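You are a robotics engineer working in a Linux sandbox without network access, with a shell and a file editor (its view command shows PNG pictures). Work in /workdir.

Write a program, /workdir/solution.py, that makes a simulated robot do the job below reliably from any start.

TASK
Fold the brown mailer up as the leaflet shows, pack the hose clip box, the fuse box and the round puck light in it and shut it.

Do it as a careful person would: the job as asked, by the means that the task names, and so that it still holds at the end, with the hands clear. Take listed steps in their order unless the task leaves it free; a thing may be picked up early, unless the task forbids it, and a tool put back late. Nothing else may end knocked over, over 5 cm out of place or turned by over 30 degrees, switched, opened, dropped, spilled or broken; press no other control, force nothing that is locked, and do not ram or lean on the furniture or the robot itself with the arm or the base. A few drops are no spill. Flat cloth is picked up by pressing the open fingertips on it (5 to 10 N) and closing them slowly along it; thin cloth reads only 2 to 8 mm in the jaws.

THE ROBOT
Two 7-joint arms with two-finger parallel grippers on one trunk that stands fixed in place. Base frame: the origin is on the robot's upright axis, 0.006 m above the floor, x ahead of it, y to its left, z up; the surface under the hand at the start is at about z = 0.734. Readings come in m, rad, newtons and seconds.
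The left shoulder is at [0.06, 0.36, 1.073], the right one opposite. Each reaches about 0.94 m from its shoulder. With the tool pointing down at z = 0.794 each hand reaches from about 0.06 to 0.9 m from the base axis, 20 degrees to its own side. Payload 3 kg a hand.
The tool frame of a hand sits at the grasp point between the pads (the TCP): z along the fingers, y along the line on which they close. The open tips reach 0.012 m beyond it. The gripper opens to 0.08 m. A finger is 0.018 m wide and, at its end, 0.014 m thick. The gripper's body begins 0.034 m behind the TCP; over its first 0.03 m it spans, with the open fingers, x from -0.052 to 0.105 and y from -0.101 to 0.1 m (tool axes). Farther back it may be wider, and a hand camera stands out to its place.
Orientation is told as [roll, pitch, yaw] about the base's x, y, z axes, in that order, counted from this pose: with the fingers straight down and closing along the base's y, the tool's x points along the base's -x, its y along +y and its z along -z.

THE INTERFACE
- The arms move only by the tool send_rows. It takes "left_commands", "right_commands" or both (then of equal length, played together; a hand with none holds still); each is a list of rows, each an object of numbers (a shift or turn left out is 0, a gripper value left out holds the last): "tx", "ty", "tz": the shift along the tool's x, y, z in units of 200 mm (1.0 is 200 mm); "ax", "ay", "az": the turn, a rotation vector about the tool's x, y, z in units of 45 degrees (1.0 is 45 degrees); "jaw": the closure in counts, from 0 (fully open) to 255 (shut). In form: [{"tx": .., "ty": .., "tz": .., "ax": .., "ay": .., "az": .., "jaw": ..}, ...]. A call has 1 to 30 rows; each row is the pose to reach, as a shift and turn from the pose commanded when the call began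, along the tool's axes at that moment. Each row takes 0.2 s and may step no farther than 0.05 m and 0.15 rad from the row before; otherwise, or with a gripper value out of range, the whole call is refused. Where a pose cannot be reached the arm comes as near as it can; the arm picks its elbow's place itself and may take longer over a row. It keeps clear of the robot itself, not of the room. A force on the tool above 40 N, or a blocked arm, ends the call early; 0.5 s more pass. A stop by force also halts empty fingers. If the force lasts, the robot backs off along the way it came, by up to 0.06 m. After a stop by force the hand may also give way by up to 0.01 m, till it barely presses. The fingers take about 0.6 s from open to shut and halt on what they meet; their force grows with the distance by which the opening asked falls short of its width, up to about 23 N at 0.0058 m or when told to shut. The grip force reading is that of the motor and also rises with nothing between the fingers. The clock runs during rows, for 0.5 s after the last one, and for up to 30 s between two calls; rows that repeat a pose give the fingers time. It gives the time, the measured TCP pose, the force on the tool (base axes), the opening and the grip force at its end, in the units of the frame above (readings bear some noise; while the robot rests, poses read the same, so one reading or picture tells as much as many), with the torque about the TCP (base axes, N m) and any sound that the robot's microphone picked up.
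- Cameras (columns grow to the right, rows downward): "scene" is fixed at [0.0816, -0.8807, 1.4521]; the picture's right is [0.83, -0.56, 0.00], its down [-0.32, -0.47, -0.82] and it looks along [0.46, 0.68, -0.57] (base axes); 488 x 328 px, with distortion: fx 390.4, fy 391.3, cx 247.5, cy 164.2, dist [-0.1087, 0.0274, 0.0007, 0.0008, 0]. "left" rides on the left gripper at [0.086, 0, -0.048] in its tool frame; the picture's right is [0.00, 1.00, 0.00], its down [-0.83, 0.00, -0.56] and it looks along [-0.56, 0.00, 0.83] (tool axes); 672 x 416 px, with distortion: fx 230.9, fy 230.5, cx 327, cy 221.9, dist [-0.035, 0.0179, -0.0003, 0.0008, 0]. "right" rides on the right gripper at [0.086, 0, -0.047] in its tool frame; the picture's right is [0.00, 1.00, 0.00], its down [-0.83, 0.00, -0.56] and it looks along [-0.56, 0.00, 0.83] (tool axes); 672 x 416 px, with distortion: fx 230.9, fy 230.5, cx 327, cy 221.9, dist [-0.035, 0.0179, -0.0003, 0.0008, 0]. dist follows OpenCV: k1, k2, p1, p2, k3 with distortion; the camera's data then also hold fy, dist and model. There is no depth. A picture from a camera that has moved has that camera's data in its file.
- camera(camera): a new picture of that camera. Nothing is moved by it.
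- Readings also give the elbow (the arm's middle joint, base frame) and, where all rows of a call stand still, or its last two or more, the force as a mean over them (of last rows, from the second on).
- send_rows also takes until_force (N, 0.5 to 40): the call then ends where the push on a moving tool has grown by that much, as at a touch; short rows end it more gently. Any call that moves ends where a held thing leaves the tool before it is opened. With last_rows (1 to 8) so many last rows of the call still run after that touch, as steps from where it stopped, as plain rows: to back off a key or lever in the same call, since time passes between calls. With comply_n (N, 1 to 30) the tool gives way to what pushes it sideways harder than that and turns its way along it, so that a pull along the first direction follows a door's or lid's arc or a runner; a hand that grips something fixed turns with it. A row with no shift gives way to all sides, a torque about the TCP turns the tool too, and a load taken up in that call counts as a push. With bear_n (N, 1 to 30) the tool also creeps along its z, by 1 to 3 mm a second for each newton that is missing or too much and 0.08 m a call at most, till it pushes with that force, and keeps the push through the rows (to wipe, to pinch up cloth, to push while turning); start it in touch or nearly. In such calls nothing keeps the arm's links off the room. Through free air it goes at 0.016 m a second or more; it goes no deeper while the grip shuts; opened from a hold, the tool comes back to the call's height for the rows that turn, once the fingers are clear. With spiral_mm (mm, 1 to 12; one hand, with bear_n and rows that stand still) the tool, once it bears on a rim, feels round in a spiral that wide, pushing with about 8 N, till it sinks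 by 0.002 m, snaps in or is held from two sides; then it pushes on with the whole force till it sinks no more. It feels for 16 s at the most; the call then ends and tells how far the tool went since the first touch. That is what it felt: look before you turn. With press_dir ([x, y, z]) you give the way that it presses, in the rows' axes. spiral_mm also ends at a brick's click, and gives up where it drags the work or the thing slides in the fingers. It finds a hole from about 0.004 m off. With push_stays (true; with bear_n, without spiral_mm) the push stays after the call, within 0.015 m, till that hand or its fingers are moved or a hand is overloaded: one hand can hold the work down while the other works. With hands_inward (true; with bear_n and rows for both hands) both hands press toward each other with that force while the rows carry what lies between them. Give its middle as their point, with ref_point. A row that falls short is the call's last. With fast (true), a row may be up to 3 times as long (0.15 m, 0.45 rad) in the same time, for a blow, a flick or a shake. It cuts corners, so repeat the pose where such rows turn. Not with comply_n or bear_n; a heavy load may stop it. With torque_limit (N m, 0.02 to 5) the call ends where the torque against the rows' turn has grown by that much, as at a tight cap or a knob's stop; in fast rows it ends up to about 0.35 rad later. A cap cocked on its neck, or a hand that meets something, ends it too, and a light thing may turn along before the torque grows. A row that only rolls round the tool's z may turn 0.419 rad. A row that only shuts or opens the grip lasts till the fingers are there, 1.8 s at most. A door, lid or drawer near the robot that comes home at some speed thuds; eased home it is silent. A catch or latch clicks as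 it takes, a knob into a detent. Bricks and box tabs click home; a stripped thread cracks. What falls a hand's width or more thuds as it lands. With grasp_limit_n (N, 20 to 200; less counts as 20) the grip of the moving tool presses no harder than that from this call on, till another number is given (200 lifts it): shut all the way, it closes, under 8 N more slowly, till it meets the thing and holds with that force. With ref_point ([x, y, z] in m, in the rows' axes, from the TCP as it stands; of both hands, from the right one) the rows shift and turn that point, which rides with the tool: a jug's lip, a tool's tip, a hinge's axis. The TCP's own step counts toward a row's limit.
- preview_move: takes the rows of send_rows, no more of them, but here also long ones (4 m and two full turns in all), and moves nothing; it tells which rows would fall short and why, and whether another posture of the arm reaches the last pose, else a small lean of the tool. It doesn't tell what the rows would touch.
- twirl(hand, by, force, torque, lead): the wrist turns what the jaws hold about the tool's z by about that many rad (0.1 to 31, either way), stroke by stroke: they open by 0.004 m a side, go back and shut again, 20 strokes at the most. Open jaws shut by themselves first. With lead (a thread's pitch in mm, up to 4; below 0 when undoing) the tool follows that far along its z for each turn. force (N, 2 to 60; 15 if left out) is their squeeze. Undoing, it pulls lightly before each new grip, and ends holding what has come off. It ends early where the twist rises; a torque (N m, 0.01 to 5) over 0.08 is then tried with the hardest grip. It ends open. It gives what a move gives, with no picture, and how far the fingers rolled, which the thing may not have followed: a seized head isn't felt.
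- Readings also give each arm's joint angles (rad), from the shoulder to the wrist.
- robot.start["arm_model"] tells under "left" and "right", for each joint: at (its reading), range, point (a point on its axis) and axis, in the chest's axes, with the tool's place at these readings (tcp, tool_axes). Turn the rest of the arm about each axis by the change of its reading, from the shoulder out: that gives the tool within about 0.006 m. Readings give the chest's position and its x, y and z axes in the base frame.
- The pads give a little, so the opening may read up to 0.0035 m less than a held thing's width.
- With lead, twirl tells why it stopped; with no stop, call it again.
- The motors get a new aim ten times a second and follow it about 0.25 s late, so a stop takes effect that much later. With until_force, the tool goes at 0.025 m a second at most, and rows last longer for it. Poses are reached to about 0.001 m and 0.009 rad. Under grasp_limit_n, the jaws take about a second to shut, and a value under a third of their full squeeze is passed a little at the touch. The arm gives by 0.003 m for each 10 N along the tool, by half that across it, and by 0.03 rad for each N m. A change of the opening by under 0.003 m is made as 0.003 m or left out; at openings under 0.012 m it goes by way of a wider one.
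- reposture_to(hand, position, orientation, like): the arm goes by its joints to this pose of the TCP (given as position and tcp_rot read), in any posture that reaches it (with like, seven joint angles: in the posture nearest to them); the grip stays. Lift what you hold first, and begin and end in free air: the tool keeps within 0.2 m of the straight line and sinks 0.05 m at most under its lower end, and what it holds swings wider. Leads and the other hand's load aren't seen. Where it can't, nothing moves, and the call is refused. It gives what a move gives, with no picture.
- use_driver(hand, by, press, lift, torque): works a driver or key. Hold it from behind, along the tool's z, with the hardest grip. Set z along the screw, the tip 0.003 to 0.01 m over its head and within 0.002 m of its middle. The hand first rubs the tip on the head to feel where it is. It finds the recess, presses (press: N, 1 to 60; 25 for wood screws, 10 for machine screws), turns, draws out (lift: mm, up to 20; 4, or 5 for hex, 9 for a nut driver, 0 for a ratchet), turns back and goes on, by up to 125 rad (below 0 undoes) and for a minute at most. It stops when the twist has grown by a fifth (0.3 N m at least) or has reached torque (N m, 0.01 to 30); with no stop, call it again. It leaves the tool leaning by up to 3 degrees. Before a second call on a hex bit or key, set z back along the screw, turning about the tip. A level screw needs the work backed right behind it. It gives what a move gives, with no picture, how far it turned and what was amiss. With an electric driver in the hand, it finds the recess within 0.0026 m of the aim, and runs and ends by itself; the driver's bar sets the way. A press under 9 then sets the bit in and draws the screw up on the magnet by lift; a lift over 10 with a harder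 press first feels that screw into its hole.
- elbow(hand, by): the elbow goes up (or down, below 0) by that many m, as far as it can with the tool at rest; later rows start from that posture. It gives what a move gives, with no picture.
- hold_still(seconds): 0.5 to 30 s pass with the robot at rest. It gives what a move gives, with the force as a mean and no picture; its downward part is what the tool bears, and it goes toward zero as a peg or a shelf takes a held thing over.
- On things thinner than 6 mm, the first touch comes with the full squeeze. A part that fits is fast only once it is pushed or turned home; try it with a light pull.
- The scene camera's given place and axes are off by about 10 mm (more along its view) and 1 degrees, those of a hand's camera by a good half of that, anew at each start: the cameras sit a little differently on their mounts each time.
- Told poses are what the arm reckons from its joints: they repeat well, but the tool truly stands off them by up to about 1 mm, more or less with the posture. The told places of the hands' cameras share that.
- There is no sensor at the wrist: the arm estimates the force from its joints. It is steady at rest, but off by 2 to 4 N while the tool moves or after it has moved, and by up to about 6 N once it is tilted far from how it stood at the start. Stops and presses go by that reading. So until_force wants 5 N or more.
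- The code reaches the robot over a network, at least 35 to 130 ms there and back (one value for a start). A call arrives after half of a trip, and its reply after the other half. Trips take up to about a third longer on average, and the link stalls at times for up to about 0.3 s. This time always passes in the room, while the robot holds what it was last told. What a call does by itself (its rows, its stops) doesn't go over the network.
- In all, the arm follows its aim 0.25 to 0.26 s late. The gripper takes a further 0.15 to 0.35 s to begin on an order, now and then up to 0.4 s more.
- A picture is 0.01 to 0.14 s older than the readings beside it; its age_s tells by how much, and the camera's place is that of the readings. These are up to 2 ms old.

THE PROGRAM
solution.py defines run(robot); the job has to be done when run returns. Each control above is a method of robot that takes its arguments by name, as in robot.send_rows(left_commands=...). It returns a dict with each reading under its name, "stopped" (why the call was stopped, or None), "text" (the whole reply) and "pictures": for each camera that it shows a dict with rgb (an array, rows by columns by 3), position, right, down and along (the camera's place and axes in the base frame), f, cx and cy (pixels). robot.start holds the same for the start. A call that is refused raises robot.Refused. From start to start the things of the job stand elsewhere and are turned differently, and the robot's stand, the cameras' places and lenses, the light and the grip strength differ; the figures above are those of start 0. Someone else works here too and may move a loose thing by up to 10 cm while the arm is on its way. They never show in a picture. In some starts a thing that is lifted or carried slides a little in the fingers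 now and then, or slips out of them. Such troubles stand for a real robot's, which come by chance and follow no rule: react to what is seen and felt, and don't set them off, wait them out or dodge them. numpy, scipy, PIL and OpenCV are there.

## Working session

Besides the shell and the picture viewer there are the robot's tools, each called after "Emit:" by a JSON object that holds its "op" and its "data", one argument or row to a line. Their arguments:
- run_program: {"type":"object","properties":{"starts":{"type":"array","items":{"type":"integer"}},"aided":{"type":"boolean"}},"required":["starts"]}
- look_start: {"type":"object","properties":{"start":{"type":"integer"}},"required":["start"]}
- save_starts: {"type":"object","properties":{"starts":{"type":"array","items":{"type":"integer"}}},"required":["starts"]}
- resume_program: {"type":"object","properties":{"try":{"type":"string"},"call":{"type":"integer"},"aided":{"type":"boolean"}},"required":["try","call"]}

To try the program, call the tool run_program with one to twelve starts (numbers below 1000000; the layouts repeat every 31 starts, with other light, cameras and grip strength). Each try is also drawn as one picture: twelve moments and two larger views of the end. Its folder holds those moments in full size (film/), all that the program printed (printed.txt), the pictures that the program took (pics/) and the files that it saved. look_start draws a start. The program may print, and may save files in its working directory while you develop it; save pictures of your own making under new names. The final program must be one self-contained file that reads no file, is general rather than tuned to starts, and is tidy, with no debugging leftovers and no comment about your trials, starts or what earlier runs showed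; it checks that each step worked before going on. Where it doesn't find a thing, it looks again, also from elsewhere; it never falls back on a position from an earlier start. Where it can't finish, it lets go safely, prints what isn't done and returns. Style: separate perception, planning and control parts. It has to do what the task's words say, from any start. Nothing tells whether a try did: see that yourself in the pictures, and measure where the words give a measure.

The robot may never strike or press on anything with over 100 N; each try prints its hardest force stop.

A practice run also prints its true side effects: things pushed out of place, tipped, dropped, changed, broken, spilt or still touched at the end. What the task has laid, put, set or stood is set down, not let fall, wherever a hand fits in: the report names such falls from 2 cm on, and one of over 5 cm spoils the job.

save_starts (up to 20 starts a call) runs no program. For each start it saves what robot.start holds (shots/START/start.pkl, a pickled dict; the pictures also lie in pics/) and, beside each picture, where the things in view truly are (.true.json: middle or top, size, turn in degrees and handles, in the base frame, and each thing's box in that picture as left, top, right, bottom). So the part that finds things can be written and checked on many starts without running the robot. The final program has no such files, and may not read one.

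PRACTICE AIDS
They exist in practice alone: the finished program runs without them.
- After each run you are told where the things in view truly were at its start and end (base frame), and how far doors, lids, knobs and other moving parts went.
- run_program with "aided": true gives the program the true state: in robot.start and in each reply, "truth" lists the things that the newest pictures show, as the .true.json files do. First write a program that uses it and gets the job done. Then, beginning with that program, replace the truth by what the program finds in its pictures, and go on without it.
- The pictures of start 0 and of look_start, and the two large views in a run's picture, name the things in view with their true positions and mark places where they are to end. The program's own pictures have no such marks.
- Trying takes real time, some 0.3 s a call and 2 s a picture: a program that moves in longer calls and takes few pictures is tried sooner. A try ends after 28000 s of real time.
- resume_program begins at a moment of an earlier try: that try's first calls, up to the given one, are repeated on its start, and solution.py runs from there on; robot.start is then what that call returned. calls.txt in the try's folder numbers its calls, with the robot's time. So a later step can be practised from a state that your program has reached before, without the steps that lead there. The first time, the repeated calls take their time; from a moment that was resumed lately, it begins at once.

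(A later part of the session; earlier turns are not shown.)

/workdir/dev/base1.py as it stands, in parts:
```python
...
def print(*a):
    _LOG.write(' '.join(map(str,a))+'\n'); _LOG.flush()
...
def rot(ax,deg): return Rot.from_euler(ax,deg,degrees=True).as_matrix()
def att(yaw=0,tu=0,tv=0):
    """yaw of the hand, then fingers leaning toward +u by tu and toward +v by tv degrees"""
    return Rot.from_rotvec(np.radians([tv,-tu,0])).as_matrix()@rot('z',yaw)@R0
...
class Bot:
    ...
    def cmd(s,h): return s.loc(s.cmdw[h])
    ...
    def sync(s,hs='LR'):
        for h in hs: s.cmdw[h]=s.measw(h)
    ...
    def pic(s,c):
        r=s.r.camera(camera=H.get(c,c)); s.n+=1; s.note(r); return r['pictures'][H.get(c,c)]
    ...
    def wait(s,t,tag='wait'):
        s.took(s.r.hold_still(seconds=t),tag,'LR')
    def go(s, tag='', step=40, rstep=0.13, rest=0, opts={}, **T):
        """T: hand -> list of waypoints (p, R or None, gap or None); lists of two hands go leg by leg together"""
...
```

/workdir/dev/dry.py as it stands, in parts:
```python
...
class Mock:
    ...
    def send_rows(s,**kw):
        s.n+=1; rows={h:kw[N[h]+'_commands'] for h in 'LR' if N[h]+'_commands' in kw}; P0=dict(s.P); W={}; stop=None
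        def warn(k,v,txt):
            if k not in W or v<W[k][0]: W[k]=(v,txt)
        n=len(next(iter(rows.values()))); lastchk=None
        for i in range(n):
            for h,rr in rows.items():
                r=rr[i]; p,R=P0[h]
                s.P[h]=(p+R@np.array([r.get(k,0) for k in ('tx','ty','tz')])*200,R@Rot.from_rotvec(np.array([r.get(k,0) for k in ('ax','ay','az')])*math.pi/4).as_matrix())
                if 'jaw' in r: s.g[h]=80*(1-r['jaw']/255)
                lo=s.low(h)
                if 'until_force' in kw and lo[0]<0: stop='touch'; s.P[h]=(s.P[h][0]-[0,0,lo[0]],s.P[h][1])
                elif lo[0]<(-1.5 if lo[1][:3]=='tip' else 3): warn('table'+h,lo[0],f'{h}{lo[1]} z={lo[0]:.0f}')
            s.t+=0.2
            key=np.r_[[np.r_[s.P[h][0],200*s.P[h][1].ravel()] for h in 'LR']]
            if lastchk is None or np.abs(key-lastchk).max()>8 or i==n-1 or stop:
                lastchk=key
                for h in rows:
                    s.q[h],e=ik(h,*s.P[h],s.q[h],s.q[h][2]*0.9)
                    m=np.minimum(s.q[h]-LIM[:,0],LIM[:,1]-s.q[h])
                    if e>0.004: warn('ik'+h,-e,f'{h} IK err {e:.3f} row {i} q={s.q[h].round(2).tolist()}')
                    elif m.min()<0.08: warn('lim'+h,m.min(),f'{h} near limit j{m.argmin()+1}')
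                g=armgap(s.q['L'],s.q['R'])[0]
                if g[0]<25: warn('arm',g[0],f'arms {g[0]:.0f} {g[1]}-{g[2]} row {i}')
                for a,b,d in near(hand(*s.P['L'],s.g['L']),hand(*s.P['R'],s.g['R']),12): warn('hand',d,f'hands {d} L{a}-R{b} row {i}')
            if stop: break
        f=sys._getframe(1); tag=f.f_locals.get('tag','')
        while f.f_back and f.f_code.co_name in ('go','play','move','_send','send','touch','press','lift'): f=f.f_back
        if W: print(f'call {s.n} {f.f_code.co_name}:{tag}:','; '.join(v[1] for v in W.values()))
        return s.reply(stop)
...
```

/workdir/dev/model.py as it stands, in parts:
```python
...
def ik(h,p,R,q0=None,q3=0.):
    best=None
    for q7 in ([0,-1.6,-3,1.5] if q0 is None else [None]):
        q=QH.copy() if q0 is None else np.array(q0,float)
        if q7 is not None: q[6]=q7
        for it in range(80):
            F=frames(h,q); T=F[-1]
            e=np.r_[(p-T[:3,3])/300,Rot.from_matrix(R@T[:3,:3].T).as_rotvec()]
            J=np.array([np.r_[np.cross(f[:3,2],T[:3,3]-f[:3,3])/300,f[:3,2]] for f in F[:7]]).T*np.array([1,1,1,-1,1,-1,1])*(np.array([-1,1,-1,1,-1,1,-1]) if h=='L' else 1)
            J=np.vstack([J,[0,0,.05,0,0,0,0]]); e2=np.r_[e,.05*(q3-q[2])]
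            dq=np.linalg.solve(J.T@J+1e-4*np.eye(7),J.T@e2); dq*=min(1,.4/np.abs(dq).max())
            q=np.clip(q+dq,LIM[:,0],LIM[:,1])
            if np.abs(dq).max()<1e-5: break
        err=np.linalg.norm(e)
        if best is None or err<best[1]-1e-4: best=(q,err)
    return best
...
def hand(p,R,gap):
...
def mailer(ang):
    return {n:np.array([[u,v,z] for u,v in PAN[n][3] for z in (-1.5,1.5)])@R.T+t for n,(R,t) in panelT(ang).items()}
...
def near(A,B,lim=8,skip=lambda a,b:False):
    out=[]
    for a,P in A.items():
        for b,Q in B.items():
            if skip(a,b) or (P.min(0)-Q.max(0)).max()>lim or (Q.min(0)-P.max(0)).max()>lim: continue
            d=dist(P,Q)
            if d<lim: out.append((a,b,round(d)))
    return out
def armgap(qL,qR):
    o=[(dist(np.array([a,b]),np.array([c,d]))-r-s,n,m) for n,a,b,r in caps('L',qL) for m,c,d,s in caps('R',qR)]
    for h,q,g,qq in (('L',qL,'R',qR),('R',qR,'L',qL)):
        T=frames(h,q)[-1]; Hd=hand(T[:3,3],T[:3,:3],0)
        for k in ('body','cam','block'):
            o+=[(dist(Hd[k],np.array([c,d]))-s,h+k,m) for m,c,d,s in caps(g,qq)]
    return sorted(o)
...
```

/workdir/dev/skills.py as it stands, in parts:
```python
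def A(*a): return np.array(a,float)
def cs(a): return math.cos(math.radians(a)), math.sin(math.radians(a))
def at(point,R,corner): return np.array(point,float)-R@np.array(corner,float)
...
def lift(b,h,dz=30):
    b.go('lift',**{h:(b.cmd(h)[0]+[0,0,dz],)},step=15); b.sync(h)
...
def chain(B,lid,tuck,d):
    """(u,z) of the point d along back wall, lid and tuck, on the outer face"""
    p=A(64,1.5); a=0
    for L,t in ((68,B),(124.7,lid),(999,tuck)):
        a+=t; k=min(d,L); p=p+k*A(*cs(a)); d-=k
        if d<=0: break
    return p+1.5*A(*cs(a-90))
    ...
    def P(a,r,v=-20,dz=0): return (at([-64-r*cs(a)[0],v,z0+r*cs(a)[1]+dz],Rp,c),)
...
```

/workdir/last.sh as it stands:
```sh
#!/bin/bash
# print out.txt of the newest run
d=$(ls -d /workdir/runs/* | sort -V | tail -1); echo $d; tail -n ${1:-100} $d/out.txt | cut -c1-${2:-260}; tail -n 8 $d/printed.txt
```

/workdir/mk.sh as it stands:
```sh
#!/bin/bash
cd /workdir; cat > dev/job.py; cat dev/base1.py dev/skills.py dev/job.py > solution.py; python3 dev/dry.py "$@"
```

```bash
cd /workdir && ./last.sh
```

```text
/workdir/runs/027_start8
[27] a L(322 22 30.9) F(6 1 -1) g0.0 |M -1 0 1 y0 t0| F=85 Rfe=-11 tuck=30
[28] a L(316 22 55.6) F(4 1 -2) g0.0 |M -1 0 1 y0 t0| B=2 F=85 Rfe=-11 lid=4 tuck=31
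[29] a L(303 21 91.5) F(2 1 -2) g0.0 |M -1 0 2 y0 t0| B=8 F=85 Rfe=-11 lid=8 tuck=34
[30] a L(263 21 156.6) F(3 1 -1) g0.0 |M -1 0 1 y0 t0| B=21 F=85 Rfe=-11 lid=15 tuck=34
[31] a L(223 21 194.9) F(4 1 0) g0.0 |M -1 0 1 y0 t0| B=34 F=85 Rfe=-11 lid=14 tuck=34
[32] a L(166 20 226.3) F(4 1 1) g0.0 |M -1 0 1 y0 t0| B=49 F=85 Rfe=-11 lid=14 tuck=35
[33] b L(76 20 244.6) F(3 -1 3) g0.0 |M -1 0 1 y0 t0| B=74 F=85 Rfe=-11 lid=13 tuck=34
[34] b L(-20 21 221.7) F(2 -0 2) g0.0 |M -1 0 1 y0 t0| B=104 F=85 Rfe=-11 lid=10 tuck=27
[35] c L(-37 20 138.4) F(0 -0 3) g0.0 |M 11 -1 1 y-2 t0| B=131 F=85 Rfe=-11 lid=8 tuck=22
[36] c L(-24 20 88.5) F(-2 0 5) g0.0 |M 11 -1 1 y-2 t0| B=138 F=85 Rbe=-4 Rfe=-11 lid=18 tuck=21
[37] c L(-20 20 74.8) F(-8 3 21) g0.0 |M 11 -1 1 y-2 t0| B=139 F=85 Rbe=-6 Rfe=-11 lid=24 tuck=21
[38] wait L(-20 20 74.7) F(-8 3 20) g0.0 R(2 -214 16.5) F(-2 -2 20) g79.9 |M 11 -1 1 y-2 t0| B=139 F=84 Rbe=-7 Rfe=-11 lid=24 tuck=21
[40] rel L(135 21 237.1) F(-1 0 -0) g0.0 |M 9 -0 1 y-2 t0| B=82 F=84 Lbe=-1 Rbe=-1 lid=11 tuck=21
[41] lift L(135 21 297.6) F(-1 -0 -1) g0.0 |M 9 -0 1 y-2 t0| B=82 F=84 Lbe=-1 Rbe=-1 lid=11 tuck=21
```

```bash
cd /workdir && ./mk.sh 027 34 <<'E'
N0=34
def job(b):
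    v=20; z0=0.5
    Rp=att(-90); s=np.sign(Rp[0,1])
    def W(p,g=80): return (at([p[0],v,z0+p[1]],Rp,(0,-(14+g/2)*s,12)),Rp,g)
    def Fc(B,d,g=80): return W(chain(B,4+8*max(d-68,0)/d/.72,20+8*max(d-193,0)/42,d),g)
    b.go('b',L=[Fc(B,235,0) for B in range(105,136,5)],step=20)
    b.go('open',L=[Fc(135,235,g) for g in range(10,81,10)],step=3)
    b.go('c',L=[Fc(135,d) for d in (200,185,150)],step=8)
    b.go('c',L=[Fc(136,d) for d in (120,90,70,54)],step=8)
    b.go('c',L=[Fc(B,54) for B in (140,144,149)],step=3)
    b.wait(6)
    b.go('rel',L=[([120,v,70],),([200,v,150],)],step=15)
    b.pic('scene')
E
```

```text
dry: calls 8 time 21
```

Emit:
{"op": "resume_program", "data": {
  "try": "027_start8",
  "call": 34,
  "aided": true
}}

```text
start 8: the program ran to its end; ended at 114 s after 8 calls; force stops 0; side effects: parcel right inner is still touched; picture: runs/028_start8/film.png
truly, at the start (base frame, m): brown mailer middle [0.459, 0.024, 0.746], turned -94.0 degrees; hose clip box middle [0.568, -0.336, 0.754], turned -102.0 degrees; brown mailer inside top [0.463, 0.024, 0.747], turned -94.0 degrees; fuse box middle [0.518, 0.345, 0.753], turned -89.0 degrees; round puck light middle [0.598, 0.283, 0.753], turned -36.0 degrees; brown mailer right wall top middle [0.447, -0.15, 0.746], turned to 0.0 degrees (shut 90.0, open 0.0); brown mailer right inner wall middle [0.445, -0.187, 0.746], turned to 0.0 degrees (shut 90.0, open 0.0); brown mailer right back ear middle [0.547, -0.11, 0.746], turned to 0.0 degrees (shut 90.0, open 0.0); brown mailer right outer wall middle [0.45, -0.113, 0.746], turned to 0.0 degrees (shut 90.0, open 0.0); brown mailer left inner wall middle [0.473, 0.236, 0.746], turned to 0.0 degrees (shut 90.0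, open 0.0); brown mailer right lid wing middle [0.646, -0.106, 0.746], turned to 0.0 degrees (shut 90.0, open 0.0); brown mailer left wall top middle [0.47, 0.199, 0.746], turned to 0.0 degrees (shut 90.0, open 0.0); brown mailer right front ear middle [0.354, -0.098, 0.746], turned to -0.0 degrees (shut 90.0, open 0.0); brown mailer left back ear middle [0.564, 0.147, 0.746], turned to 0.0 degrees (shut 90.0, open 0.0); brown mailer left outer wall middle [0.468, 0.162, 0.746], turned to 0.0 degrees (shut 90.0, open 0.0); brown mailer back wall middle [0.557, 0.018, 0.746], turned to -0.0 degrees (shut 90.0, open 0.0)
truly, at the end (base frame, m): brown mailer middle [0.463, 0.025, 0.746], turned -95.0 degrees; hose clip box middle [0.568, -0.336, 0.754], turned -102.0 degrees; brown mailer inside top [0.467, 0.025, 0.748], turned -95.0 degrees; fuse box middle [0.518, 0.345, 0.753], turned -89.0 degrees; round puck light middle [0.598, 0.283, 0.753], turned -36.0 degrees; brown mailer right inner wall middle [0.446, -0.186, 0.746], turned to 0.1 degrees (shut 90.0, open 0.0); brown mailer right wall top middle [0.449, -0.149, 0.746], turned to -0.1 degrees (shut 90.0, open 0.0); brown mailer right outer wall middle [0.452, -0.112, 0.746], turned to -0.0 degrees (shut 90.0, open 0.0); brown mailer right back ear middle [0.523, -0.109, 0.778], turned to -8.6 degrees (shut 90.0, open 0.0); brown mailer right front ear middle [0.38, -0.097, 0.778], turned to -10.6 degrees (shut 90.0, open 0.0); brown mailer lid middle [0.535, 0.019, 0.876], turned to 1.0 degrees (shut 90.0, open 0.0); brown mailer tuck flap middle [0.53, 0.02, 0.967], turned to 21.1 degrees (shut 90.0, open 0.0); brown mailer left lid wing middle [0.545, 0.136, 0.877], turned to 0.0 degrees (shut 90.0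, open 0.0); brown mailer right lid wing middle [0.526, -0.098, 0.877], turned to 0.1 degrees (shut 90.0, open 0.0); brown mailer back wall middle [0.529, 0.02, 0.78], turned to 85.6 degrees (shut 90.0, open 0.0); brown mailer front wall middle [0.396, 0.031, 0.78], turned to 84.9 degrees (shut 90.0, open 0.0)
truly, parts that move: brown mailer right wall top turns from 90 (shut) to 0 (open) degrees: 0 at the start, -0.1 to 0.1 on the way, -0.1 at the end; brown mailer right inner wall turns from 90 (shut) to 0 (open) degrees: 0 at the start, 0 to 0.1 on the way, 0.1 at the end; brown mailer right back ear turns from 90 (shut) to 0 (open) degrees: 0 at the start, -23.1 to 0.2 on the way, -8.6 at the end; brown mailer right outer wall turns from 90 (shut) to 0 (open) degrees: 0 at the start, -0.1 to 0.4 on the way, -0 at the end; brown mailer left inner wall turns from 90 (shut) to 0 (open) degrees: 0 at the start, 0 to 0 on the way, 0 at the end; brown mailer right lid wing turns from 90 (shut) to 0 (open) degrees: 0 at the start, 0 to 0.1 on the way, 0.1 at the end; brown mailer left wall top turns from 90 (shut) to 0 (open) degrees: 0 at the start, 0 to 0 on the way, 0 at the end; brown mailer right front ear turns from 90 (shut) to 0 (open) degrees: -0 at the start, -10.6 to -0 on the way, -10.6 at the end
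```

```bash
cd /workdir && ./last.sh
```

```text
/workdir/runs/028_start8
[35] b L(-117 21 135.8) F(1 -0 2) g0.0 |M 0 -0 2 y-0 t0| F=85 Lfe=-11 Rfe=-11 lid=12 tuck=25
[36] open L(-77 21 135.8) F(-3 -2 1) g80.0 |M 1 0 2 y-0 t0| F=85 Lfe=-11 Rbe=-2 Rfe=-11 lid=10 tuck=28
[37] c L(4 21 110.5) F(0 0 2) g79.9 |M 2 0 2 y-0 t0| B=136 F=85 Rbe=-3 Rfe=-11 lid=8 tuck=21
[38] c L(80 20 54.4) F(-1 -0 7) g80.0 |M 4 0 2 y-1 t0| B=137 F=85 Lbe=-4 Rbe=-4 Rfe=-11 lid=1
[39] c L(76 21 49.2) F(8 -0 13) g79.2 |M 4 0 2 y-1 t0| B=142 F=85 Lbe=-10 Rbe=-10 Rfe=-11 lid=1
[40] wait L(74 21 46.4) F(6 0 10) g79.6 R(1 -215 17.2) F(-3 -0 21) g80.0 |M 4 0 2 y-1 t0| B=146 F=85 Lbe=-23 Rbe=-23 Rfe=-11 lid=1
[41] rel L(200 19 150.2) F(-1 -0 -1) g80.0 |M 4 0 2 y-1 t0| B=86 Lbe=-9 Rbe=-9 Rfe=-11 lid=1 tuck=21
```

```bash
cd /workdir
cat >> dev/skills.py <<'E'
def pressdown(b,h,n,rows=10):
    b.go('bear',**{h:(None,)},rest=rows,opts=dict(bear_n=n,push_stays=True,press_dir=[float(x) for x in b.cmd(h)[1].T@[0,0,-1]])); b.sync(h)
def front_ear(e,z=42):
    r=np.interp(e,[0,90,90.1,130],[46,55,38,48]); R=att(0)
    return (A(-64+r*cs(e)[1]-1.5*cs(e)[0]+(-9 if e<=90 else 9),100+r*cs(e)[0]+1.5*cs(e)[1]+14,z+12),R,0)
def back_ear(e,B=86):
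    r=np.interp(e,[90,100],[48,42]); z=np.interp(e,[0,45,90,100],[30,32,40,44]); R=rot('z',np.clip(e,0,90))@att(-90,0,-28)
    p=A(64+z*math.tan(math.radians(90-B))-r*cs(e)[1]+1.5*cs(e)[0],100+r*cs(e)[0]+1.5*cs(e)[1],z)
    return (at(p,R,(-9 if e>90 else 0,-54,12)),R,80)
E
cat /tmp/t.py | head -30
./mk.sh 028 42 <<'E'
N0=42
def job(b):
    b.quiet=True
    lift(b,'R',30)
    Rh=att(90,0,15)
    b.go('hold',R=[([0,-215,120],),([-66,-75,120],Rh,40),([-66,-62,54],)],L=[([200,280,150],),([-85,280,150],att(0),0),([-85,165,110],)])
    b.go('grip',R=(None,None,0),rest=3)
    b.quiet=False
    pressdown(b,'R',15)
    b.go('down',L=front_ear(-25))
    b.pic('scene')
    b.go('fe',L=[front_ear(e) for e in range(-20,91,10)],step=12)
    b.go('fe',L=[front_ear(e) for e in range(92,153,10)],step=12)
    b.wait(5)
    b.go('rel',L=[front_ear(e) for e in (140,120,100,92,90,75)],step=15)
    lift(b,'L',50)
    b.go('tobe',L=[([0,280,130],),([150,280,130],back_ear(-25)[1],80),(back_ear(-25)[0]+[0,60,10],),back_ear(-25)])
    b.go('be',L=[back_ear(e) for e in range(-20,41,10)],step=12)
    b.go('be',L=[back_ear(e) for e in range(50,91,10)],step=12)
    b.go('be',L=[back_ear(e) for e in range(102,153,10)],step=12)
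    b.wait(5)
    b.go('rel',L=[back_ear(e) for e in (140,120,100)],step=15)
    lift(b,'L',60); b.pic('left')
E
```

```text
import sys; sys.path.insert(0,'dev')
from model import *
def A(*a): return np.array(a,float)
def cs(a): return math.cos(math.radians(a)), math.sin(math.radians(a))
def backear(e,r,z,tilt,B=84):
    y=min(e,90)
    R=rot('z',y)@att(-90,0,-tilt)
    hu=64+z*math.tan(math.radians(90-B))
    d=A(-cs(e)[1],cs(e)[0],0); n=A(cs(e)[0],cs(e)[1],0)
    p=A(hu,100,z)+r*d+1.5*n
    c=A(-9 if e>90 else 0,-54,12)
    return p-R@c,R,80
ims=[]
for e,r,z,t in [(-25,48,30,28),(0,48,30,28),(20,48,30,28),(45,48,32,28),(60,48,35,28),(75,48,38,28),(90,48,40,28),(100,42,44,28),(120,42,44,28),(152,42,44,28)]:
    ang=dict(F=90,B=84,tuck=18,Lfe=90,Lbe=max(e,-14),Rfe=90,Rbe=90)
    H=backear(e,r,z,t); hold=(A(-64,-80,60),att(90),3)
    print(e,H[0].round(),near(hand(*H),mailer(ang),12),near(hand(*H),hand(*hold),25),round(min(P[:,2].min() for P in hand(*H).values())))
    if e in(0,60,152): ims.append(draw(scene(ang,{'L':H,'R':hold}),views=((150,25),(90,10),(180,89.9)),scale=.8,size=(440,330),centre=(0,50,90)))
cv2.imwrite('pics/a.png',np.vstack(ims))
call 8 job:fe: hands 1 Lbody-Rblock row 6
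call 10 job:rel: hands 9 Lbody-Rblock row 0
call 14 job:be: L near limit j5; L IK err 0.925 row 8 q=[0.58, 0.45, -0.27, 2.19, 2.86, -0.04, -3.54]
call 15 job:be: L IK err 0.321 row 0 q=[1.01, 0.52, -0.51, 2.22, 2.86, -0.04, -2.64]; arms -29 l5b-l56 row 5; L near limit j5
call 17 job:rel: L IK err 0.200 row 2 q=[1.05, 0.52, -0.52, 2.23, 2.86, -0.03, -2.49]; arms -25 l5b-l56 row 0
call 18 job:lift: L IK err 0.173 row 0 q=[1.07, 0.49, -0.54, 2.24, 2.86, -0.05, -2.48]; arms -27 l56-l56 row 3
dry: calls 19 time 36
```

```bash
cd /workdir && cat >> dev/skills.py <<'E'
def carry(b,h,x,y,yaw=0):
    p,R=b.cmd(h); b.O=A(x,y,b.O[2]); b.Q=rot('z',yaw); b.go('carry',**{h:(p,R)},step=10,rstep=.05)
E
python3 - <<'E'
s=open('/workdir/dev/job.py').read()
s=s.replace("    pressdown(b,'R',15)","    carry(b,'R',.54,0); pressdown(b,'R',15)").replace("[-66,-62,54]","[-66,-75,54]").replace("[-66,-75,120]","[-66,-90,120]")
open('/tmp/j.py','w').write(s)
E
./mk.sh 028 42 < /tmp/j.py
```

```text
call 9 job:fe: hands 4 Lbody-Rblock row 6
call 15 job:be: L near limit j5; L IK err 0.026 row 6 q=[0.55, 0.6, -0.12, 1.97, 2.86, -0.1, -2.69]; arms 13 l56-l56 row 8
call 16 job:be: arms -16 l5b-l56 row 5
call 18 job:rel: arms 3 l56-l56 row 0
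call 19 job:lift: arms -20 l56-l56 row 3
dry: calls 20 time 38
```

```bash
cd /workdir && cat >> dev/skills.py <<'E'
def back_ear(e,B=86,g=26):
    E=[0,20,40,55,70,90,110,150]; f=lambda *y:np.interp(e,E,y)
    yaw=f(-90,-85,-70,-50,-28,-5,0,0); R=att(yaw,f(0,0,0,3,6,10,13,20),f(-25,-25,-22,-18,-12,-8,-8,-8)); r=f(46,46,48,48,48,46,46,48); z=f(22,22,28,34,36,36,36,36)
    p=A(64+z*math.tan(math.radians(90-B))-r*cs(e)[1]+1.5*cs(e)[0],100+r*cs(e)[0]+1.5*cs(e)[1],z)
    return (at(p,R,(-9,g/2,12)),R,g)
E
cat > /tmp/t.py <<'E'
import sys; sys.path.insert(0,'/workdir/dev')
from model import *
exec(open('/workdir/dev/skills.py').read())
hold=(A(-64,-80,54),att(90,0,20),3)
for e in (-22,-10,0,10,20,30,40,50,60,70,80,90,110,130,140,150):
    ang=dict(F=90,B=86,tuck=20,Lfe=90,Lbe=max(e,-9),Rfe=-10,Rbe=-10)
    H=back_ear(e); q=ik('L',H[0]+[530,0,745],H[1])[0]; qr=ik('R',hold[0]+[530,0,745],hold[1])[0]
    print(e,H[0].round(),near(hand(*H),mailer(ang),10),near(hand(*H),hand(*hold),20),q[4:6].round(2),round(armgap(q,qr)[0][0]))
print(near(hand(*hold),mailer(ang),10),qr.round(2))
E
python3 /tmp/t.py
```

```text
-22 [ 71. 155.  29.] [('tip+', 'Lbe', 7), ('fin+', 'Lbe', 7), ('block', 'Lw', 0), ('l7', 'Lw', 6)] [] [0.96 0.51] 172
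-10 [ 62. 158.  29.] [('tip+', 'Lbe', 0), ('fin+', 'Lbe', 0), ('block', 'Lw', 0)] [] [0.98 0.5 ] 170
0 [ 54. 159.  29.] [('tip+', 'Lbe', 0), ('fin+', 'Lbe', 0), ('block', 'Lw', 4)] [] [1.   0.49] 167
10 [ 46. 158.  29.] [('tip+', 'Lbe', 0), ('fin+', 'Lbe', 2), ('block', 'Lw', 10)] [] [1.02 0.49] 163
20 [ 37. 156.  30.] [('tip+', 'Lbe', 0), ('fin+', 'Lbe', 4)] [] [1.04 0.48] 157
30 [ 29. 152.  34.] [('tip+', 'Lbe', 0), ('fin+', 'Lbe', 6)] [] [1.02 0.45] 147
40 [ 21. 146.  38.] [('tip+', 'Lbe', 0), ('fin+', 'Lbe', 7)] [] [0.98 0.43] 136
50 [ 14. 136.  43.] [('tip+', 'Lbe', 0), ('fin+', 'Lbe', 7), ('tip-', 'Lfe', 10)] [] [0.96 0.35] 116
60 [  9. 125.  46.] [('tip+', 'Lbe', 0), ('fin+', 'Lbe', 7), ('tip-', 'Lfe', 0), ('fin-', 'Lfe', 4)] [] [0.87 0.28] 98
70 [  7. 113.  48.] [('tip+', 'Lbe', 0), ('fin+', 'Lbe', 6), ('tip-', 'Lfe', 0), ('fin-', 'Lfe', 0)] [] [0.68 0.2 ] 88
80 [  7. 102.  48.] [('tip+', 'Lbe', 0), ('fin+', 'Lbe', 6), ('tip-', 'Lfe', 6), ('fin-', 'Lfe', 9)] [] [0.53 0.15] 84
90 [ 8. 91. 48.] [('tip+', 'Lfe', 4), ('tip+', 'Lbe', 0), ('fin+', 'Lfe', 8), ('fin+', 'Lbe', 6), ('cam', 'F', 10)] [] [0.28 0.11] 85
110 [11. 74. 47.] [('tip+', 'Lfe', 3), ('tip+', 'Lbe', 0), ('fin+', 'Lfe', 2), ('fin+', 'Lbe', 8), ('cam', 'F', 5), ('cam', 'Lfe', 9)] [] [0.05 0.04] 70
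130 [17. 60. 47.] [('tip+', 'Lbe', 0), ('fin+', 'Lfe', 9), ('fin+', 'Lbe', 9), ('cam', 'F', 0)] [] [-0.58  0.01] 56
140 [22. 53. 46.] [('tip+', 'Lbe', 0), ('fin+', 'Lbe', 9), ('block', 'lid', 8), ('cam', 'F', 0)] [] [-0.83  0.02] 50
150 [28. 48. 46.] [('tip+', 'Lbe', 0), ('fin+', 'Lbe', 9), ('block', 'lid', 4), ('cam', 'F', 0), ('stalk', 'F', 7)] [] [-1.02  0.03] 46
[('tip+', 'F', 0), ('tip+', 'Rfe', 9), ('fin+', 'F', 2), ('fin+', 'Rfe', 5), ('tip-', 'F', 0), ('tip-', 'Rfe', 10), ('fin-', 'F', 2), ('fin-', 'Rfe', 5)] [ 0.64  0.38  0.    2.4   1.1   0.31 -1.98]
```

```bash
cd /workdir && cat >> dev/skills.py <<'E'
def back_ear(e,B=86,g=26):
    E=[-10,20,40,55,70,90,110,145]; f=lambda *y:np.interp(e,E,y)
    yaw=f(-96,-85,-70,-50,-28,-5,0,0); R=att(yaw,f(0,0,0,2,4,7,11,17),f(-25,-25,-22,-18,-12,-8,-6,-6)); r=f(46,46,46,46,44,42,42,43); z=f(22,22,28,34,42,48,49,49)
    p=A(64+z*math.tan(math.radians(90-B))-r*cs(e)[1]+1.5*cs(e)[0],100+r*cs(e)[0]+1.5*cs(e)[1],z)
    return (at(p,R,(-9,g/2,12)),R,g)
E
sed -i 's/Lfe=90/Lfe=-10/;s/140,150/140,146/' /tmp/t.py; python3 /tmp/t.py
python3 - <<'E'
s=open('/workdir/dev/dry.py').read()
s=s.replace("ik(h,*s.P[h],s.q[h],s.q[h][2]*0.9)","ik(h,*s.P[h],s.q[h],None)")
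open('/workdir/dev/dry.py','w').write(s)
s=open('/workdir/dev/model.py').read()
s=s.replace("J=np.vstack([J,[0,0,.05,0,0,0,0]]); e2=np.r_[e,.05*(q3-q[2])]","J,e2=(J,e) if q3 is None else (np.vstack([J,[0,0,.05,0,0,0,0]]),np.r_[e,.05*(q3-q[2])])")
open('/workdir/dev/model.py','w').write(s)
E
./mk.sh 028 42 <<'E'
N0=42
def job(b):
    b.quiet=True
    lift(b,'R',30)
    Rh=att(90,0,15); w=back_ear(-19)
    b.go('hold',R=[([0,-215,120],),([-66,-90,120],Rh,40),([-66,-78,54],)],L=[([200,280,150],)])
    b.go('grip',R=(None,None,0),rest=3)
    b.quiet=False
    carry(b,'R',.54,0); pressdown(b,'R',15)
    b.go('tobe',L=[(w[0]+[0,80,60],w[1],w[2]),(w[0]+[0,50,0],),w])
    b.pic('left')
    b.go('be',L=[back_ear(e) for e in range(-10,41,10)],step=12)
    b.go('be',L=[back_ear(e) for e in range(50,91,10)],step=12)
    b.go('be',L=[back_ear(e) for e in range(96,147,10)],step=12)
    b.wait(5)
    b.go('rel',L=[back_ear(e) for e in (130,110,90,80)],step=15)
    lift(b,'L',40)
    w=front_ear(-25)
    b.go('tofe',L=[([-20,130,110],att(0),0),(w[0]+[0,0,50],),w])
    b.go('fe',L=[front_ear(e) for e in range(-20,91,10)],step=12)
    b.go('fe',L=[front_ear(e) for e in range(92,153,10)],step=12)
    b.wait(5)
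    b.go('rel',L=[front_ear(e) for e in (140,120,100,92,90,75)],step=15)
    lift(b,'L',80); b.pic('left')
E
```

```text
-22 [ 72. 157.  29.] [('tip+', 'Lbe', 8), ('fin+', 'Lbe', 8), ('tip-', 'Lo', 10), ('block', 'Lw', 0), ('l7', 'Lw', 8)] [] [0.95 0.51] 174
-10 [ 63. 159.  29.] [('tip+', 'Lbe', 0), ('fin+', 'Lbe', 0), ('tip-', 'Lo', 10), ('block', 'Lw', 0)] [] [0.98 0.5 ] 172
0 [ 54. 160.  29.] [('tip+', 'Lbe', 0), ('fin+', 'Lbe', 0), ('block', 'Lw', 6)] [] [1.  0.5] 168
10 [ 46. 159.  29.] [('tip+', 'Lbe', 0), ('fin+', 'Lbe', 2)] [] [1.02 0.49] 163
20 [ 37. 156.  30.] [('tip+', 'Lbe', 0), ('fin+', 'Lbe', 4)] [] [1.04 0.48] 157
30 [ 29. 151.  34.] [('tip+', 'Lbe', 0), ('fin+', 'Lbe', 6)] [] [1.02 0.45] 146
40 [ 22. 144.  38.] [('tip+', 'Lbe', 0), ('fin+', 'Lbe', 7)] [] [0.98 0.43] 135
50 [ 16. 135.  43.] [('tip+', 'Lbe', 0), ('fin+', 'Lbe', 7)] [] [0.93 0.37] 117
60 [ 12. 124.  48.] [('tip+', 'Lbe', 0), ('fin+', 'Lbe', 7)] [] [0.81 0.31] 102
70 [ 11. 112.  54.] [('tip+', 'Lbe', 0), ('fin+', 'Lbe', 7), ('block', 'Lw', 8)] [] [0.6  0.27] 92
80 [ 12. 101.  57.] [('tip+', 'Lbe', 0), ('fin+', 'Lbe', 7), ('block', 'Lw', 7)] [] [0.46 0.23] 87
90 [14. 91. 60.] [('tip+', 'Lbe', 0), ('fin+', 'Lbe', 7), ('block', 'lid', 7), ('block', 'Lw', 6)] [] [0.28 0.22] 85
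110 [16. 75. 60.] [('tip+', 'Lbe', 0), ('fin+', 'Lbe', 7), ('block', 'lid', 8), ('block', 'Lw', 8)] [] [-0.04  0.15] 73
130 [22. 62. 60.] [('tip+', 'Lbe', 0), ('fin+', 'Lbe', 8), ('block', 'lid', 6)] [] [-0.31  0.1 ] 59
140 [27. 56. 59.] [('tip+', 'Lbe', 0), ('fin+', 'Lbe', 8), ('tip-', 'Lbe', 9), ('block', 'lid', 3), ('cam', 'F', 8)] [] [-0.48  0.09] 53
146 [30. 53. 59.] [('tip+', 'Lbe', 0), ('fin+', 'Lbe', 9), ('tip-', 'Lbe', 8), ('block', 'lid', 0), ('cam', 'F', 5)] [] [-0.56  0.09] 50
[('tip+', 'F', 0), ('tip+', 'Rfe', 9), ('fin+', 'F', 2), ('fin+', 'Rfe', 5), ('tip-', 'F', 0), ('tip-', 'Rfe', 10), ('fin-', 'F', 2), ('fin-', 'Rfe', 5)] [ 0.64  0.38  0.    2.4   1.1   0.31 -1.98]
call 16 job:fe: hands 7 Lbody-Rblock row 6
dry: calls 20 time 34
```

```bash
cd /workdir && python3 - <<'E'
s=open('dev/skills.py').read()
k=s.rindex("    return (at(p,R,(-9,g/2,12)),R,g)")
s=s[:k]+"    g=np.interp(e,[0,40],[64,26])\n"+s[k:]
open('dev/skills.py','w').write(s)
E
python3 /tmp/t.py | head -4; cp dev/job.py /tmp/j.py; ./mk.sh 028 42 < /tmp/j.py
```

```text
-22 [ 53. 158.  28.] [('tip+', 'Lbe', 8), ('fin+', 'Lbe', 8), ('tip-', 'Lo', 8), ('tip-', 'Lt', 10), ('block', 'Lw', 10)] [] [1.   0.49] 166
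-10 [ 44. 161.  28.] [('tip+', 'Lbe', 0), ('fin+', 'Lbe', 0), ('tip-', 'Lo', 8), ('tip-', 'Lt', 8)] [] [1.03 0.48] 165
0 [ 35. 160.  29.] [('tip+', 'Lbe', 0), ('fin+', 'Lbe', 0)] [] [1.05 0.48] 160
10 [ 32. 158.  29.] [('tip+', 'Lbe', 0), ('fin+', 'Lbe', 2)] [] [1.06 0.47] 157
call 16 job:fe: hands 7 Lbody-Rblock row 6
dry: calls 20 time 34
```

Emit:
{"op": "resume_program", "data": {
  "try": "028_start8",
  "call": 42,
  "aided": true
}}

```text
start 8: the program ran to its end; ended at 162 s after 20 calls; force stops 0; side effects: parcel front is still touched; picture: runs/029_start8/film.png
truly, at the start (base frame, m): brown mailer middle [0.459, 0.024, 0.746], turned -94.0 degrees; hose clip box middle [0.568, -0.336, 0.754], turned -102.0 degrees; brown mailer inside top [0.463, 0.024, 0.747], turned -94.0 degrees; fuse box middle [0.518, 0.345, 0.753], turned -89.0 degrees; round puck light middle [0.598, 0.283, 0.753], turned -36.0 degrees; brown mailer right wall top middle [0.447, -0.15, 0.746], turned to 0.0 degrees (shut 90.0, open 0.0); brown mailer right inner wall middle [0.445, -0.187, 0.746], turned to 0.0 degrees (shut 90.0, open 0.0); brown mailer right back ear middle [0.547, -0.11, 0.746], turned to 0.0 degrees (shut 90.0, open 0.0); brown mailer right outer wall middle [0.45, -0.113, 0.746], turned to 0.0 degrees (shut 90.0, open 0.0); brown mailer left inner wall middle [0.473, 0.236, 0.746], turned to 0.0 degrees (shut 90.0, open 0.0); brown mailer right lid wing middle [0.646, -0.106, 0.746], turned to 0.0 degrees (shut 90.0, open 0.0); brown mailer left wall top middle [0.47, 0.199, 0.746], turned to 0.0 degrees (shut 90.0, open 0.0); brown mailer right front ear middle [0.354, -0.098, 0.746], turned to -0.0 degrees (shut 90.0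, open 0.0); brown mailer left back ear middle [0.564, 0.147, 0.746], turned to 0.0 degrees (shut 90.0, open 0.0); brown mailer left outer wall middle [0.468, 0.162, 0.746], turned to 0.0 degrees (shut 90.0, open 0.0); brown mailer back wall middle [0.557, 0.018, 0.746], turned to -0.0 degrees (shut 90.0, open 0.0)
truly, at the end (base frame, m): brown mailer middle [0.54, -0.002, 0.746], turned -90.0 degrees; hose clip box middle [0.568, -0.336, 0.754], turned -102.0 degrees; brown mailer inside top [0.544, -0.002, 0.748], turned -90.0 degrees; fuse box middle [0.518, 0.345, 0.753], turned -89.0 degrees; round puck light middle [0.598, 0.283, 0.753], turned -36.0 degrees; brown mailer right front ear middle [0.47, -0.13, 0.779], turned to -10.5 degrees (shut 90.0, open 0.0); brown mailer front wall middle [0.476, -0.002, 0.78], turned to 90.1 degrees (shut 90.0, open 0.0); brown mailer right outer wall middle [0.539, -0.139, 0.746], turned to 0.3 degrees (shut 90.0, open 0.0); brown mailer left front ear middle [0.505, 0.1, 0.779], turned to 86.8 degrees (shut 90.0, open 0.0); brown mailer left back ear middle [0.589, 0.105, 0.787], turned to 76.6 degrees (shut 90.0, open 0.0); brown mailer right wall top middle [0.539, -0.177, 0.746], turned to -0.1 degrees (shut 90.0, open 0.0); brown mailer left lid wing middle [0.65, 0.115, 0.869], turned to 0.0 degrees (shut 90.0, open 0.0); brown mailer left outer wall middle [0.54, 0.136, 0.746], turned to -0.0 degrees (shut 90.0, open 0.0); brown mailer left wall top middle [0.54, 0.173, 0.746], turned to 0.0 degrees (shut 90.0, open 0.0); brown mailer right back ear middle [0.619, -0.13, 0.775], turned to -8.6 degrees (shut 90.0, open 0.0); brown mailer left inner wall middle [0.54, 0.21, 0.746], turned to -0.0 degrees (shut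 90.0, open 0.0)
truly, parts that move: brown mailer right wall top turns from 90 (shut) to 0 (open) degrees: 0 at the start, -0.1 to 0 on the way, -0.1 at the end; brown mailer right inner wall turns from 90 (shut) to 0 (open) degrees: 0 at the start, 0 to 0.1 on the way, 0.1 at the end; brown mailer right back ear turns from 90 (shut) to 0 (open) degrees: 0 at the start, -23.1 to 0.2 on the way, -8.6 at the end; brown mailer right outer wall turns from 90 (shut) to 0 (open) degrees: 0 at the start, 0 to 0.3 on the way, 0.3 at the end; brown mailer left inner wall turns from 90 (shut) to 0 (open) degrees: 0 at the start, 0 to 0 on the way, -0 at the end; brown mailer right lid wing turns from 90 (shut) to 0 (open) degrees: 0 at the start, 0 to 0 on the way, 0 at the end; brown mailer left wall top turns from 90 (shut) to 0 (open) degrees: 0 at the start, 0 to 0 on the way, 0 at the end; brown mailer right front ear turns from 90 (shut) to 0 (open) degrees: -0 at the start, -10.6 to -0 on the way, -10.5 at the end
```

```bash
cd /workdir && ./last.sh
```

```text
/workdir/runs/029_start8
[46] carry R(-66 -78 54.1) F(-2 2 0) g2.9 |M -1 -2 3 y0 t0| B=79 F=90 Lbe=-9 Lfe=-11 Rbe=-9 Rfe=-11
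[47] bear R(-65 -78 53.9) F(-5 1 15) g2.9 |M 0 -2 2 y0 t0| B=79 F=90 Lbe=-9 Lfe=-11 Rbe=-9 Rfe=-11
[48] tobe L(50 159 27.8) F(0 -0 -0) g64.0 |M 0 -2 2 y0 t0| B=79 F=90 Lbe=-7 Lfe=-11 Rbe=-9 Rfe=-11
[50] be L(22 145 38.3) F(0 1 -1) g26.3 |M -1 -2 2 y0 t0| F=90 Lbe=38 Lfe=-11 Rbe=-9 Rfe=-11
[51] be L(14 91 60.4) F(0 1 -1) g26.3 |M 0 -2 2 y0 t0| B=76 F=90 Lbe=88 Lfe=-11 Rfe=-11
[52] be L(30 54 59.2) F(-1 0 0) g26.2 |M 0 -2 2 y0 t0| B=69 F=90 Lbe=132 Lfe=-11 Rfe=-11
[53] wait L(30 54 59.2) F(-1 0 0) g26.2 R(-65 -78 53.6) F(-4 2 14) g2.9 |M 0 -2 2 y-1 t0| B=69 F=90 Lbe=132 Lfe=-11 Rfe=-11
[54] rel L(11 102 57.2) F(1 -1 -0) g26.2 |M 0 -2 2 y0 t0| B=69 F=90 Lbe=79 Lfe=-11 Rfe=-11
[55] lift L(11 102 96.5) F(-0 -1 -1) g26.2 |M 0 -2 2 y0 t0| B=69 F=90 Lbe=77 Lfe=-11 Rfe=-11
[56] tofe L(-94 155 54.2) F(-1 1 1) g0.0 |M 0 -2 2 y0 t0| F=90 Lbe=77 Lfe=-11 Rbe=-9 Rfe=-11
[57] fe L(-18 115 55.1) F(-2 3 1) g0.0 |M 1 -3 2 y-1 t0| B=69 F=90 Lbe=77 Lfe=92 Rfe=-11
[58] fe L(-31 72 54.4) F(1 1 0) g0.0 |M 0 -2 2 y0 t0| B=69 F=90 Lbe=77 Lfe=151 Rbe=-9 Rfe=-11
[59] wait L(-31 72 54.5) F(1 1 1) g0.0 R(-65 -78 53.0) F(-4 1 15) g2.8 |M -1 -2 2 y0 t0| B=69 F=90 Lbe=77 Lfe=150 Rbe=-9 Rfe=-10
[60] rel L(-21 129 54.5) F(-0 -1 0) g0.0 |M 0 -2 2 y0 t0| F=90 Lbe=77 Lfe=87 Rbe=-9 Rfe=-10
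[61] lift L(-22 128 134.1) F(-1 0 -1) g0.0 |M 0 -2 2 y0 t0| F=90 Lbe=77 Lfe=87 Rbe=-9 Rfe=-10
```

```bash
cd /workdir && sed -n '/^def job/,$p' runs/018_start13/solution.py | head -14; cut -c1-150 runs/019_start13/out.txt | head -12; cut -c1-150 runs/021_start13/out.txt | head -20
```

```text
def job(b):
    Rh=att(0,0); Rp=att(0); g=50; c=(0,-(g/2+14),12); u=0
    b.go('pre',L=([u,295,150],Rp,g),R=([0,-135,150],Rh,80))
    b.go('pre',L=([u,295,18],),R=([0,-135,21],))
    b.pic('left')
    press(b,'R',20)
    touch(b,'L',[0,0,-10])
    z0=b.meas('L')[0][2]-12
    def W(p): return (at([u,p[0],z0+p[1]],Rp,c),)
    def E(a,r=66,d=0): return W(A(175,0)+A(r*cs(a)[0],r*cs(a)[1]-d))
    b.go('in',L=E(0,71),step=2)
    b.go('in',L=E(0),step=1)
    b.go('arc',L=[E(a,66+a/25) for a in range(3,46,3)],step=4); need(b,'Li',10)
    b.go('arc',L=[E(a,68+(a-45)/10,(a-45)/2) for a in range(50,71,5)],step=4)
[8] arc L(1 269 64.3) F(-1 6 -2) g49.5 |M 1 -1 2 y1 t0| Li=13 Lo=9 Lt=13
[9] rel L(0 292 28.5) F(-1 0 -0) g49.9 |M 1 -1 2 y1 t0| 
[10] re L(0 282 13.1) F(-1 4 -0) g49.9 |M 1 -1 2 y1 t0| 
[11] o5 L(0 277 42.7) F(-3 5 -2) g49.5 |M 1 -1 2 y1 t0| Li=6 Lo=6 Lt=7
[12] o12 L(0 265 68.7) F(-0 7 -1) g49.5 |M 1 -1 2 y1 t0| Li=14 Lo=10 Lt=15
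[13] o20 L(0 248 89.2) F(-1 4 0) g49.5 |M 1 -1 2 y1 t0| Li=15 Lo=14 Lt=29
[14] o30 L(1 227 106.9) F(-2 3 -1) g49.9 |M 1 -1 2 y1 t0| Li=13 Lo=22 Lt=39
[15] o40 L(0 203 119.7) F(-2 5 -2) g49.9 |M 1 -1 2 y1 t0| Li=12 Lo=30 Lt=47
[16] o50 L(1 176 127.1) F(-1 4 0) g49.9 |M 1 -1 2 y1 t0| Li=12 Lo=40 Lt=54
[17] o60 L(1 142 124.9) F(-1 3 0) g49.9 |M 1 -1 2 y1 t0| Li=11 Lo=51 Lt=66
[18] o70 L(1 123 119.7) F(-2 3 1) g49.9 |M 1 -1 2 y1 t0| Li=11 Lo=59 Lt=71
[19] o80 L(1 99 106.3) F(-0 3 1) g49.9 |M 1 -1 2 y1 t0| Li=10 Lo=69 Lt=79
[18] rel L(-1 263 72.5) F(-2 3 0) g64.0 |M 0 0 2 y0 t0| Lo=19 Lt=31
[19] o25 L(-0 235 93.2) F(-1 3 -1) g64.0 |M 0 0 2 y0 t0| Li=4 Lo=24 Lt=44
[20] o35 L(-1 210 107.4) F(-1 2 -0) g64.0 |M 0 0 2 y0 t0| Li=5 Lo=34 Lt=48
[21] o55 L(-0 159 116.2) F(-3 2 1) g64.0 |M 0 0 2 y0 t0| Li=9 Lo=55 Lt=61
[22] o75 L(-0 118 105.4) F(-2 3 2) g64.0 |M 0 0 2 y0 t0| Li=10 Lo=75 Lt=70
[23] o90 L(-0 95 85.0) F(-1 2 3) g64.0 |M 0 0 2 y0 t0| Li=10 Lo=89 Lt=80
[24] down L(-0 92 73.1) F(-0 2 4) g64.0 |M 0 0 2 y0 t0| Li=10 Lo=93 Lt=93
[25] down L(0 92 58.4) F(-2 1 3) g64.0 |M 0 0 2 y0 t0| Li=9 Lo=96 Lt=110
[26] down L(-1 92 43.3) F(-1 1 3) g64.0 |M 0 0 2 y0 t0| Li=8 Lo=88 Lt=126
[28] close L(-1 92 42.9) F(-1 1 2) g49.9 |M 0 0 2 y0 t0| Li=9 Lo=77 Lt=133
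[30] close L(-1 92 42.5) F(-1 1 2) g40.2 |M 0 0 2 y0 t0| Li=9 Lo=81 Lt=136
[32] close L(-0 92 42.9) F(-2 1 0) g31.2 |M 0 0 2 y0 t0| Li=7 Lo=86 Lt=141
[34] close L(-0 95 42.8) F(-2 3 1) g24.2 |M 0 0 2 y0 t0| Li=5 Lo=87 Lt=149
[36] close L(-0 97 43.5) F(-2 1 1) g21.8 |M 0 0 2 y0 t0| Li=-5 Lo=85 Lt=159
[38] close L(-0 98 43.8) F(-3 -3 1) g21.5 |M 0 0 2 y-1 t0| Li=-6 Lo=84 Lt=160
[40] close L(0 99 44.3) F(-2 -4 1) g21.1 |M 0 0 2 y-1 t0| Li=-5 Lo=84 Lt=160
[41] open L(0 99 44.4) F(-1 2 -0) g39.8 |M 0 0 2 y-1 t0| Li=4 Lo=73 Lt=143
[42] lift L(-0 100 122.2) F(-1 1 -2) g39.8 |M 0 0 2 y-1 t0| Li=2 Lo=51 Lt=97
```

```bash
cd /workdir && sed -n '/^def job/,$p' runs/018_start13/solution.py | tail -n +15; cut -c1-150 runs/018_start13/out.txt | tail -n +5
```

```text
    for o in (10,20): b.go('o%d'%o,L=W(side_pt(o,70,67)-[0,14]),step=5)
    for o in (40,60,80,90): b.go('o%d'%o,L=[W(side_pt(a,70+(a-20)/4,53)) for a in (o-10,o)],step=6)
    b.pic('left')
    b.go('down',L=W((42,72)),step=4)
    for z in (60,45,30): b.go('down',L=W((42,z)),step=4)
    for gg in (40,30,22,16,12,9):
        b.go('shift',L=([u,106-gg/2,z0+42],),step=4); b.go('close',L=(None,None,gg),rest=2)
    b.pic('left')
    b.go('open',L=(None,None,40),rest=3)
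    lift(b,'L',80); b.pic('left')
[6] in L(1 285 12.7) F(-2 3 1) g49.9 |M 0 0 2 y0 t0| 
[7] in L(0 282 12.7) F(1 9 0) g49.1 |M 0 0 2 y0 t0| 
[8] arc L(1 263 61.2) F(-2 8 2) g49.1 |M 0 0 2 y0 t0| Li=23 Lt=21
[9] arc L(1 238 66.6) F(0 5 1) g49.5 |M 0 0 2 y0 t0| Li=51 Lt=21
[10] o10 L(1 227 82.1) F(-2 4 -2) g49.9 |M 0 0 2 y0 t0| Li=50 Lo=10 Lt=21
[11] o20 L(1 211 96.2) F(-1 3 -2) g49.9 |M 0 0 2 y0 t0| Li=50 Lo=20 Lt=21
[12] o40 L(1 175 113.4) F(-2 3 -1) g49.9 |M 0 0 2 y0 t0| Li=54 Lo=40 Lt=21
[13] o60 L(1 135 115.2) F(-0 5 -0) g49.9 |M 0 0 2 y0 t0| Li=59 Lo=61 Lt=21
[14] o80 L(1 99 102.4) F(-1 4 2) g49.9 |M 0 0 2 y0 t0| Li=64 Lo=81 Lt=21
[15] o90 L(1 85 90.9) F(-1 2 2) g49.9 |M 0 0 2 y0 t0| Li=68 Lo=91 Lt=20
[17] down L(1 80 85.1) F(-1 2 4) g49.9 |M 0 0 2 y0 t0| Li=71 Lo=94 Lt=20
[18] down L(0 81 73.2) F(-1 2 3) g49.9 |M 0 0 2 y0 t0| Li=87 Lo=96 Lt=20
[19] down L(1 81 58.2) F(-1 1 4) g49.9 |M 0 0 2 y0 t0| Li=104 Lo=101 Lt=20
[20] down L(1 81 42.5) F(-2 -0 2) g49.9 |M 0 0 2 y0 t0| Li=119 Lo=88 Lt=19
[21] shift L(1 86 42.6) F(-2 -1 -0) g50.3 |M 0 0 2 y0 t0| Li=121 Lo=81 Lt=18
[22] close L(1 86 42.8) F(-1 1 -1) g38.2 |M 0 0 2 y0 t0| Li=128 Lo=89 Lt=16
[23] shift L(1 91 43.2) F(-1 -1 -1) g38.6 |M 0 0 2 y0 t0| Li=132 Lo=83 Lt=16
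[24] close L(1 91 42.8) F(-1 -1 0) g28.9 |M 0 0 2 y0 t0| Li=136 Lo=89 Lt=17
[25] shift L(1 94 42.8) F(-3 -0 0) g28.9 |M 0 0 2 y0 t0| Li=139 Lo=84 Lt=17
[26] close L(1 94 42.5) F(-2 -0 1) g21.1 |M 0 0 2 y0 t0| Li=144 Lo=89 Lt=17
[27] shift L(1 98 42.8) F(-1 -1 -1) g21.1 |M 0 0 2 y0 t0| Li=146 Lo=85 Lt=17
[28] close L(1 97 42.9) F(-2 -0 -2) g15.6 |M 0 0 2 y0 t0| Li=151 Lo=88 Lt=16
[29] shift L(1 100 42.4) F(-2 0 -2) g15.2 |M 0 0 2 y0 t0| Li=152 Lo=86 Lt=16
[30] close L(1 100 42.6) F(-2 0 -1) g12.1 |M 0 0 2 y0 t0| Li=154 Lo=88 Lt=18
[31] shift L(1 101 43.1) F(-2 -0 -1) g12.1 |M 0 0 2 y0 t0| Li=154 Lo=86 Lt=19
[32] close L(1 100 42.6) F(-2 1 1) g8.2 |M 0 0 2 y0 t0| Li=154 Lo=89 Lt=22
[34] open L(1 101 42.8) F(-2 1 -0) g40.6 |M 1 -0 2 y0 t0| Li=141 Lo=70 Lt=13
[35] lift L(1 101 123.0) F(-3 1 -3) g39.4 |M 1 -0 2 y0 t0| Li=93 Lo=53 Lt=10
```

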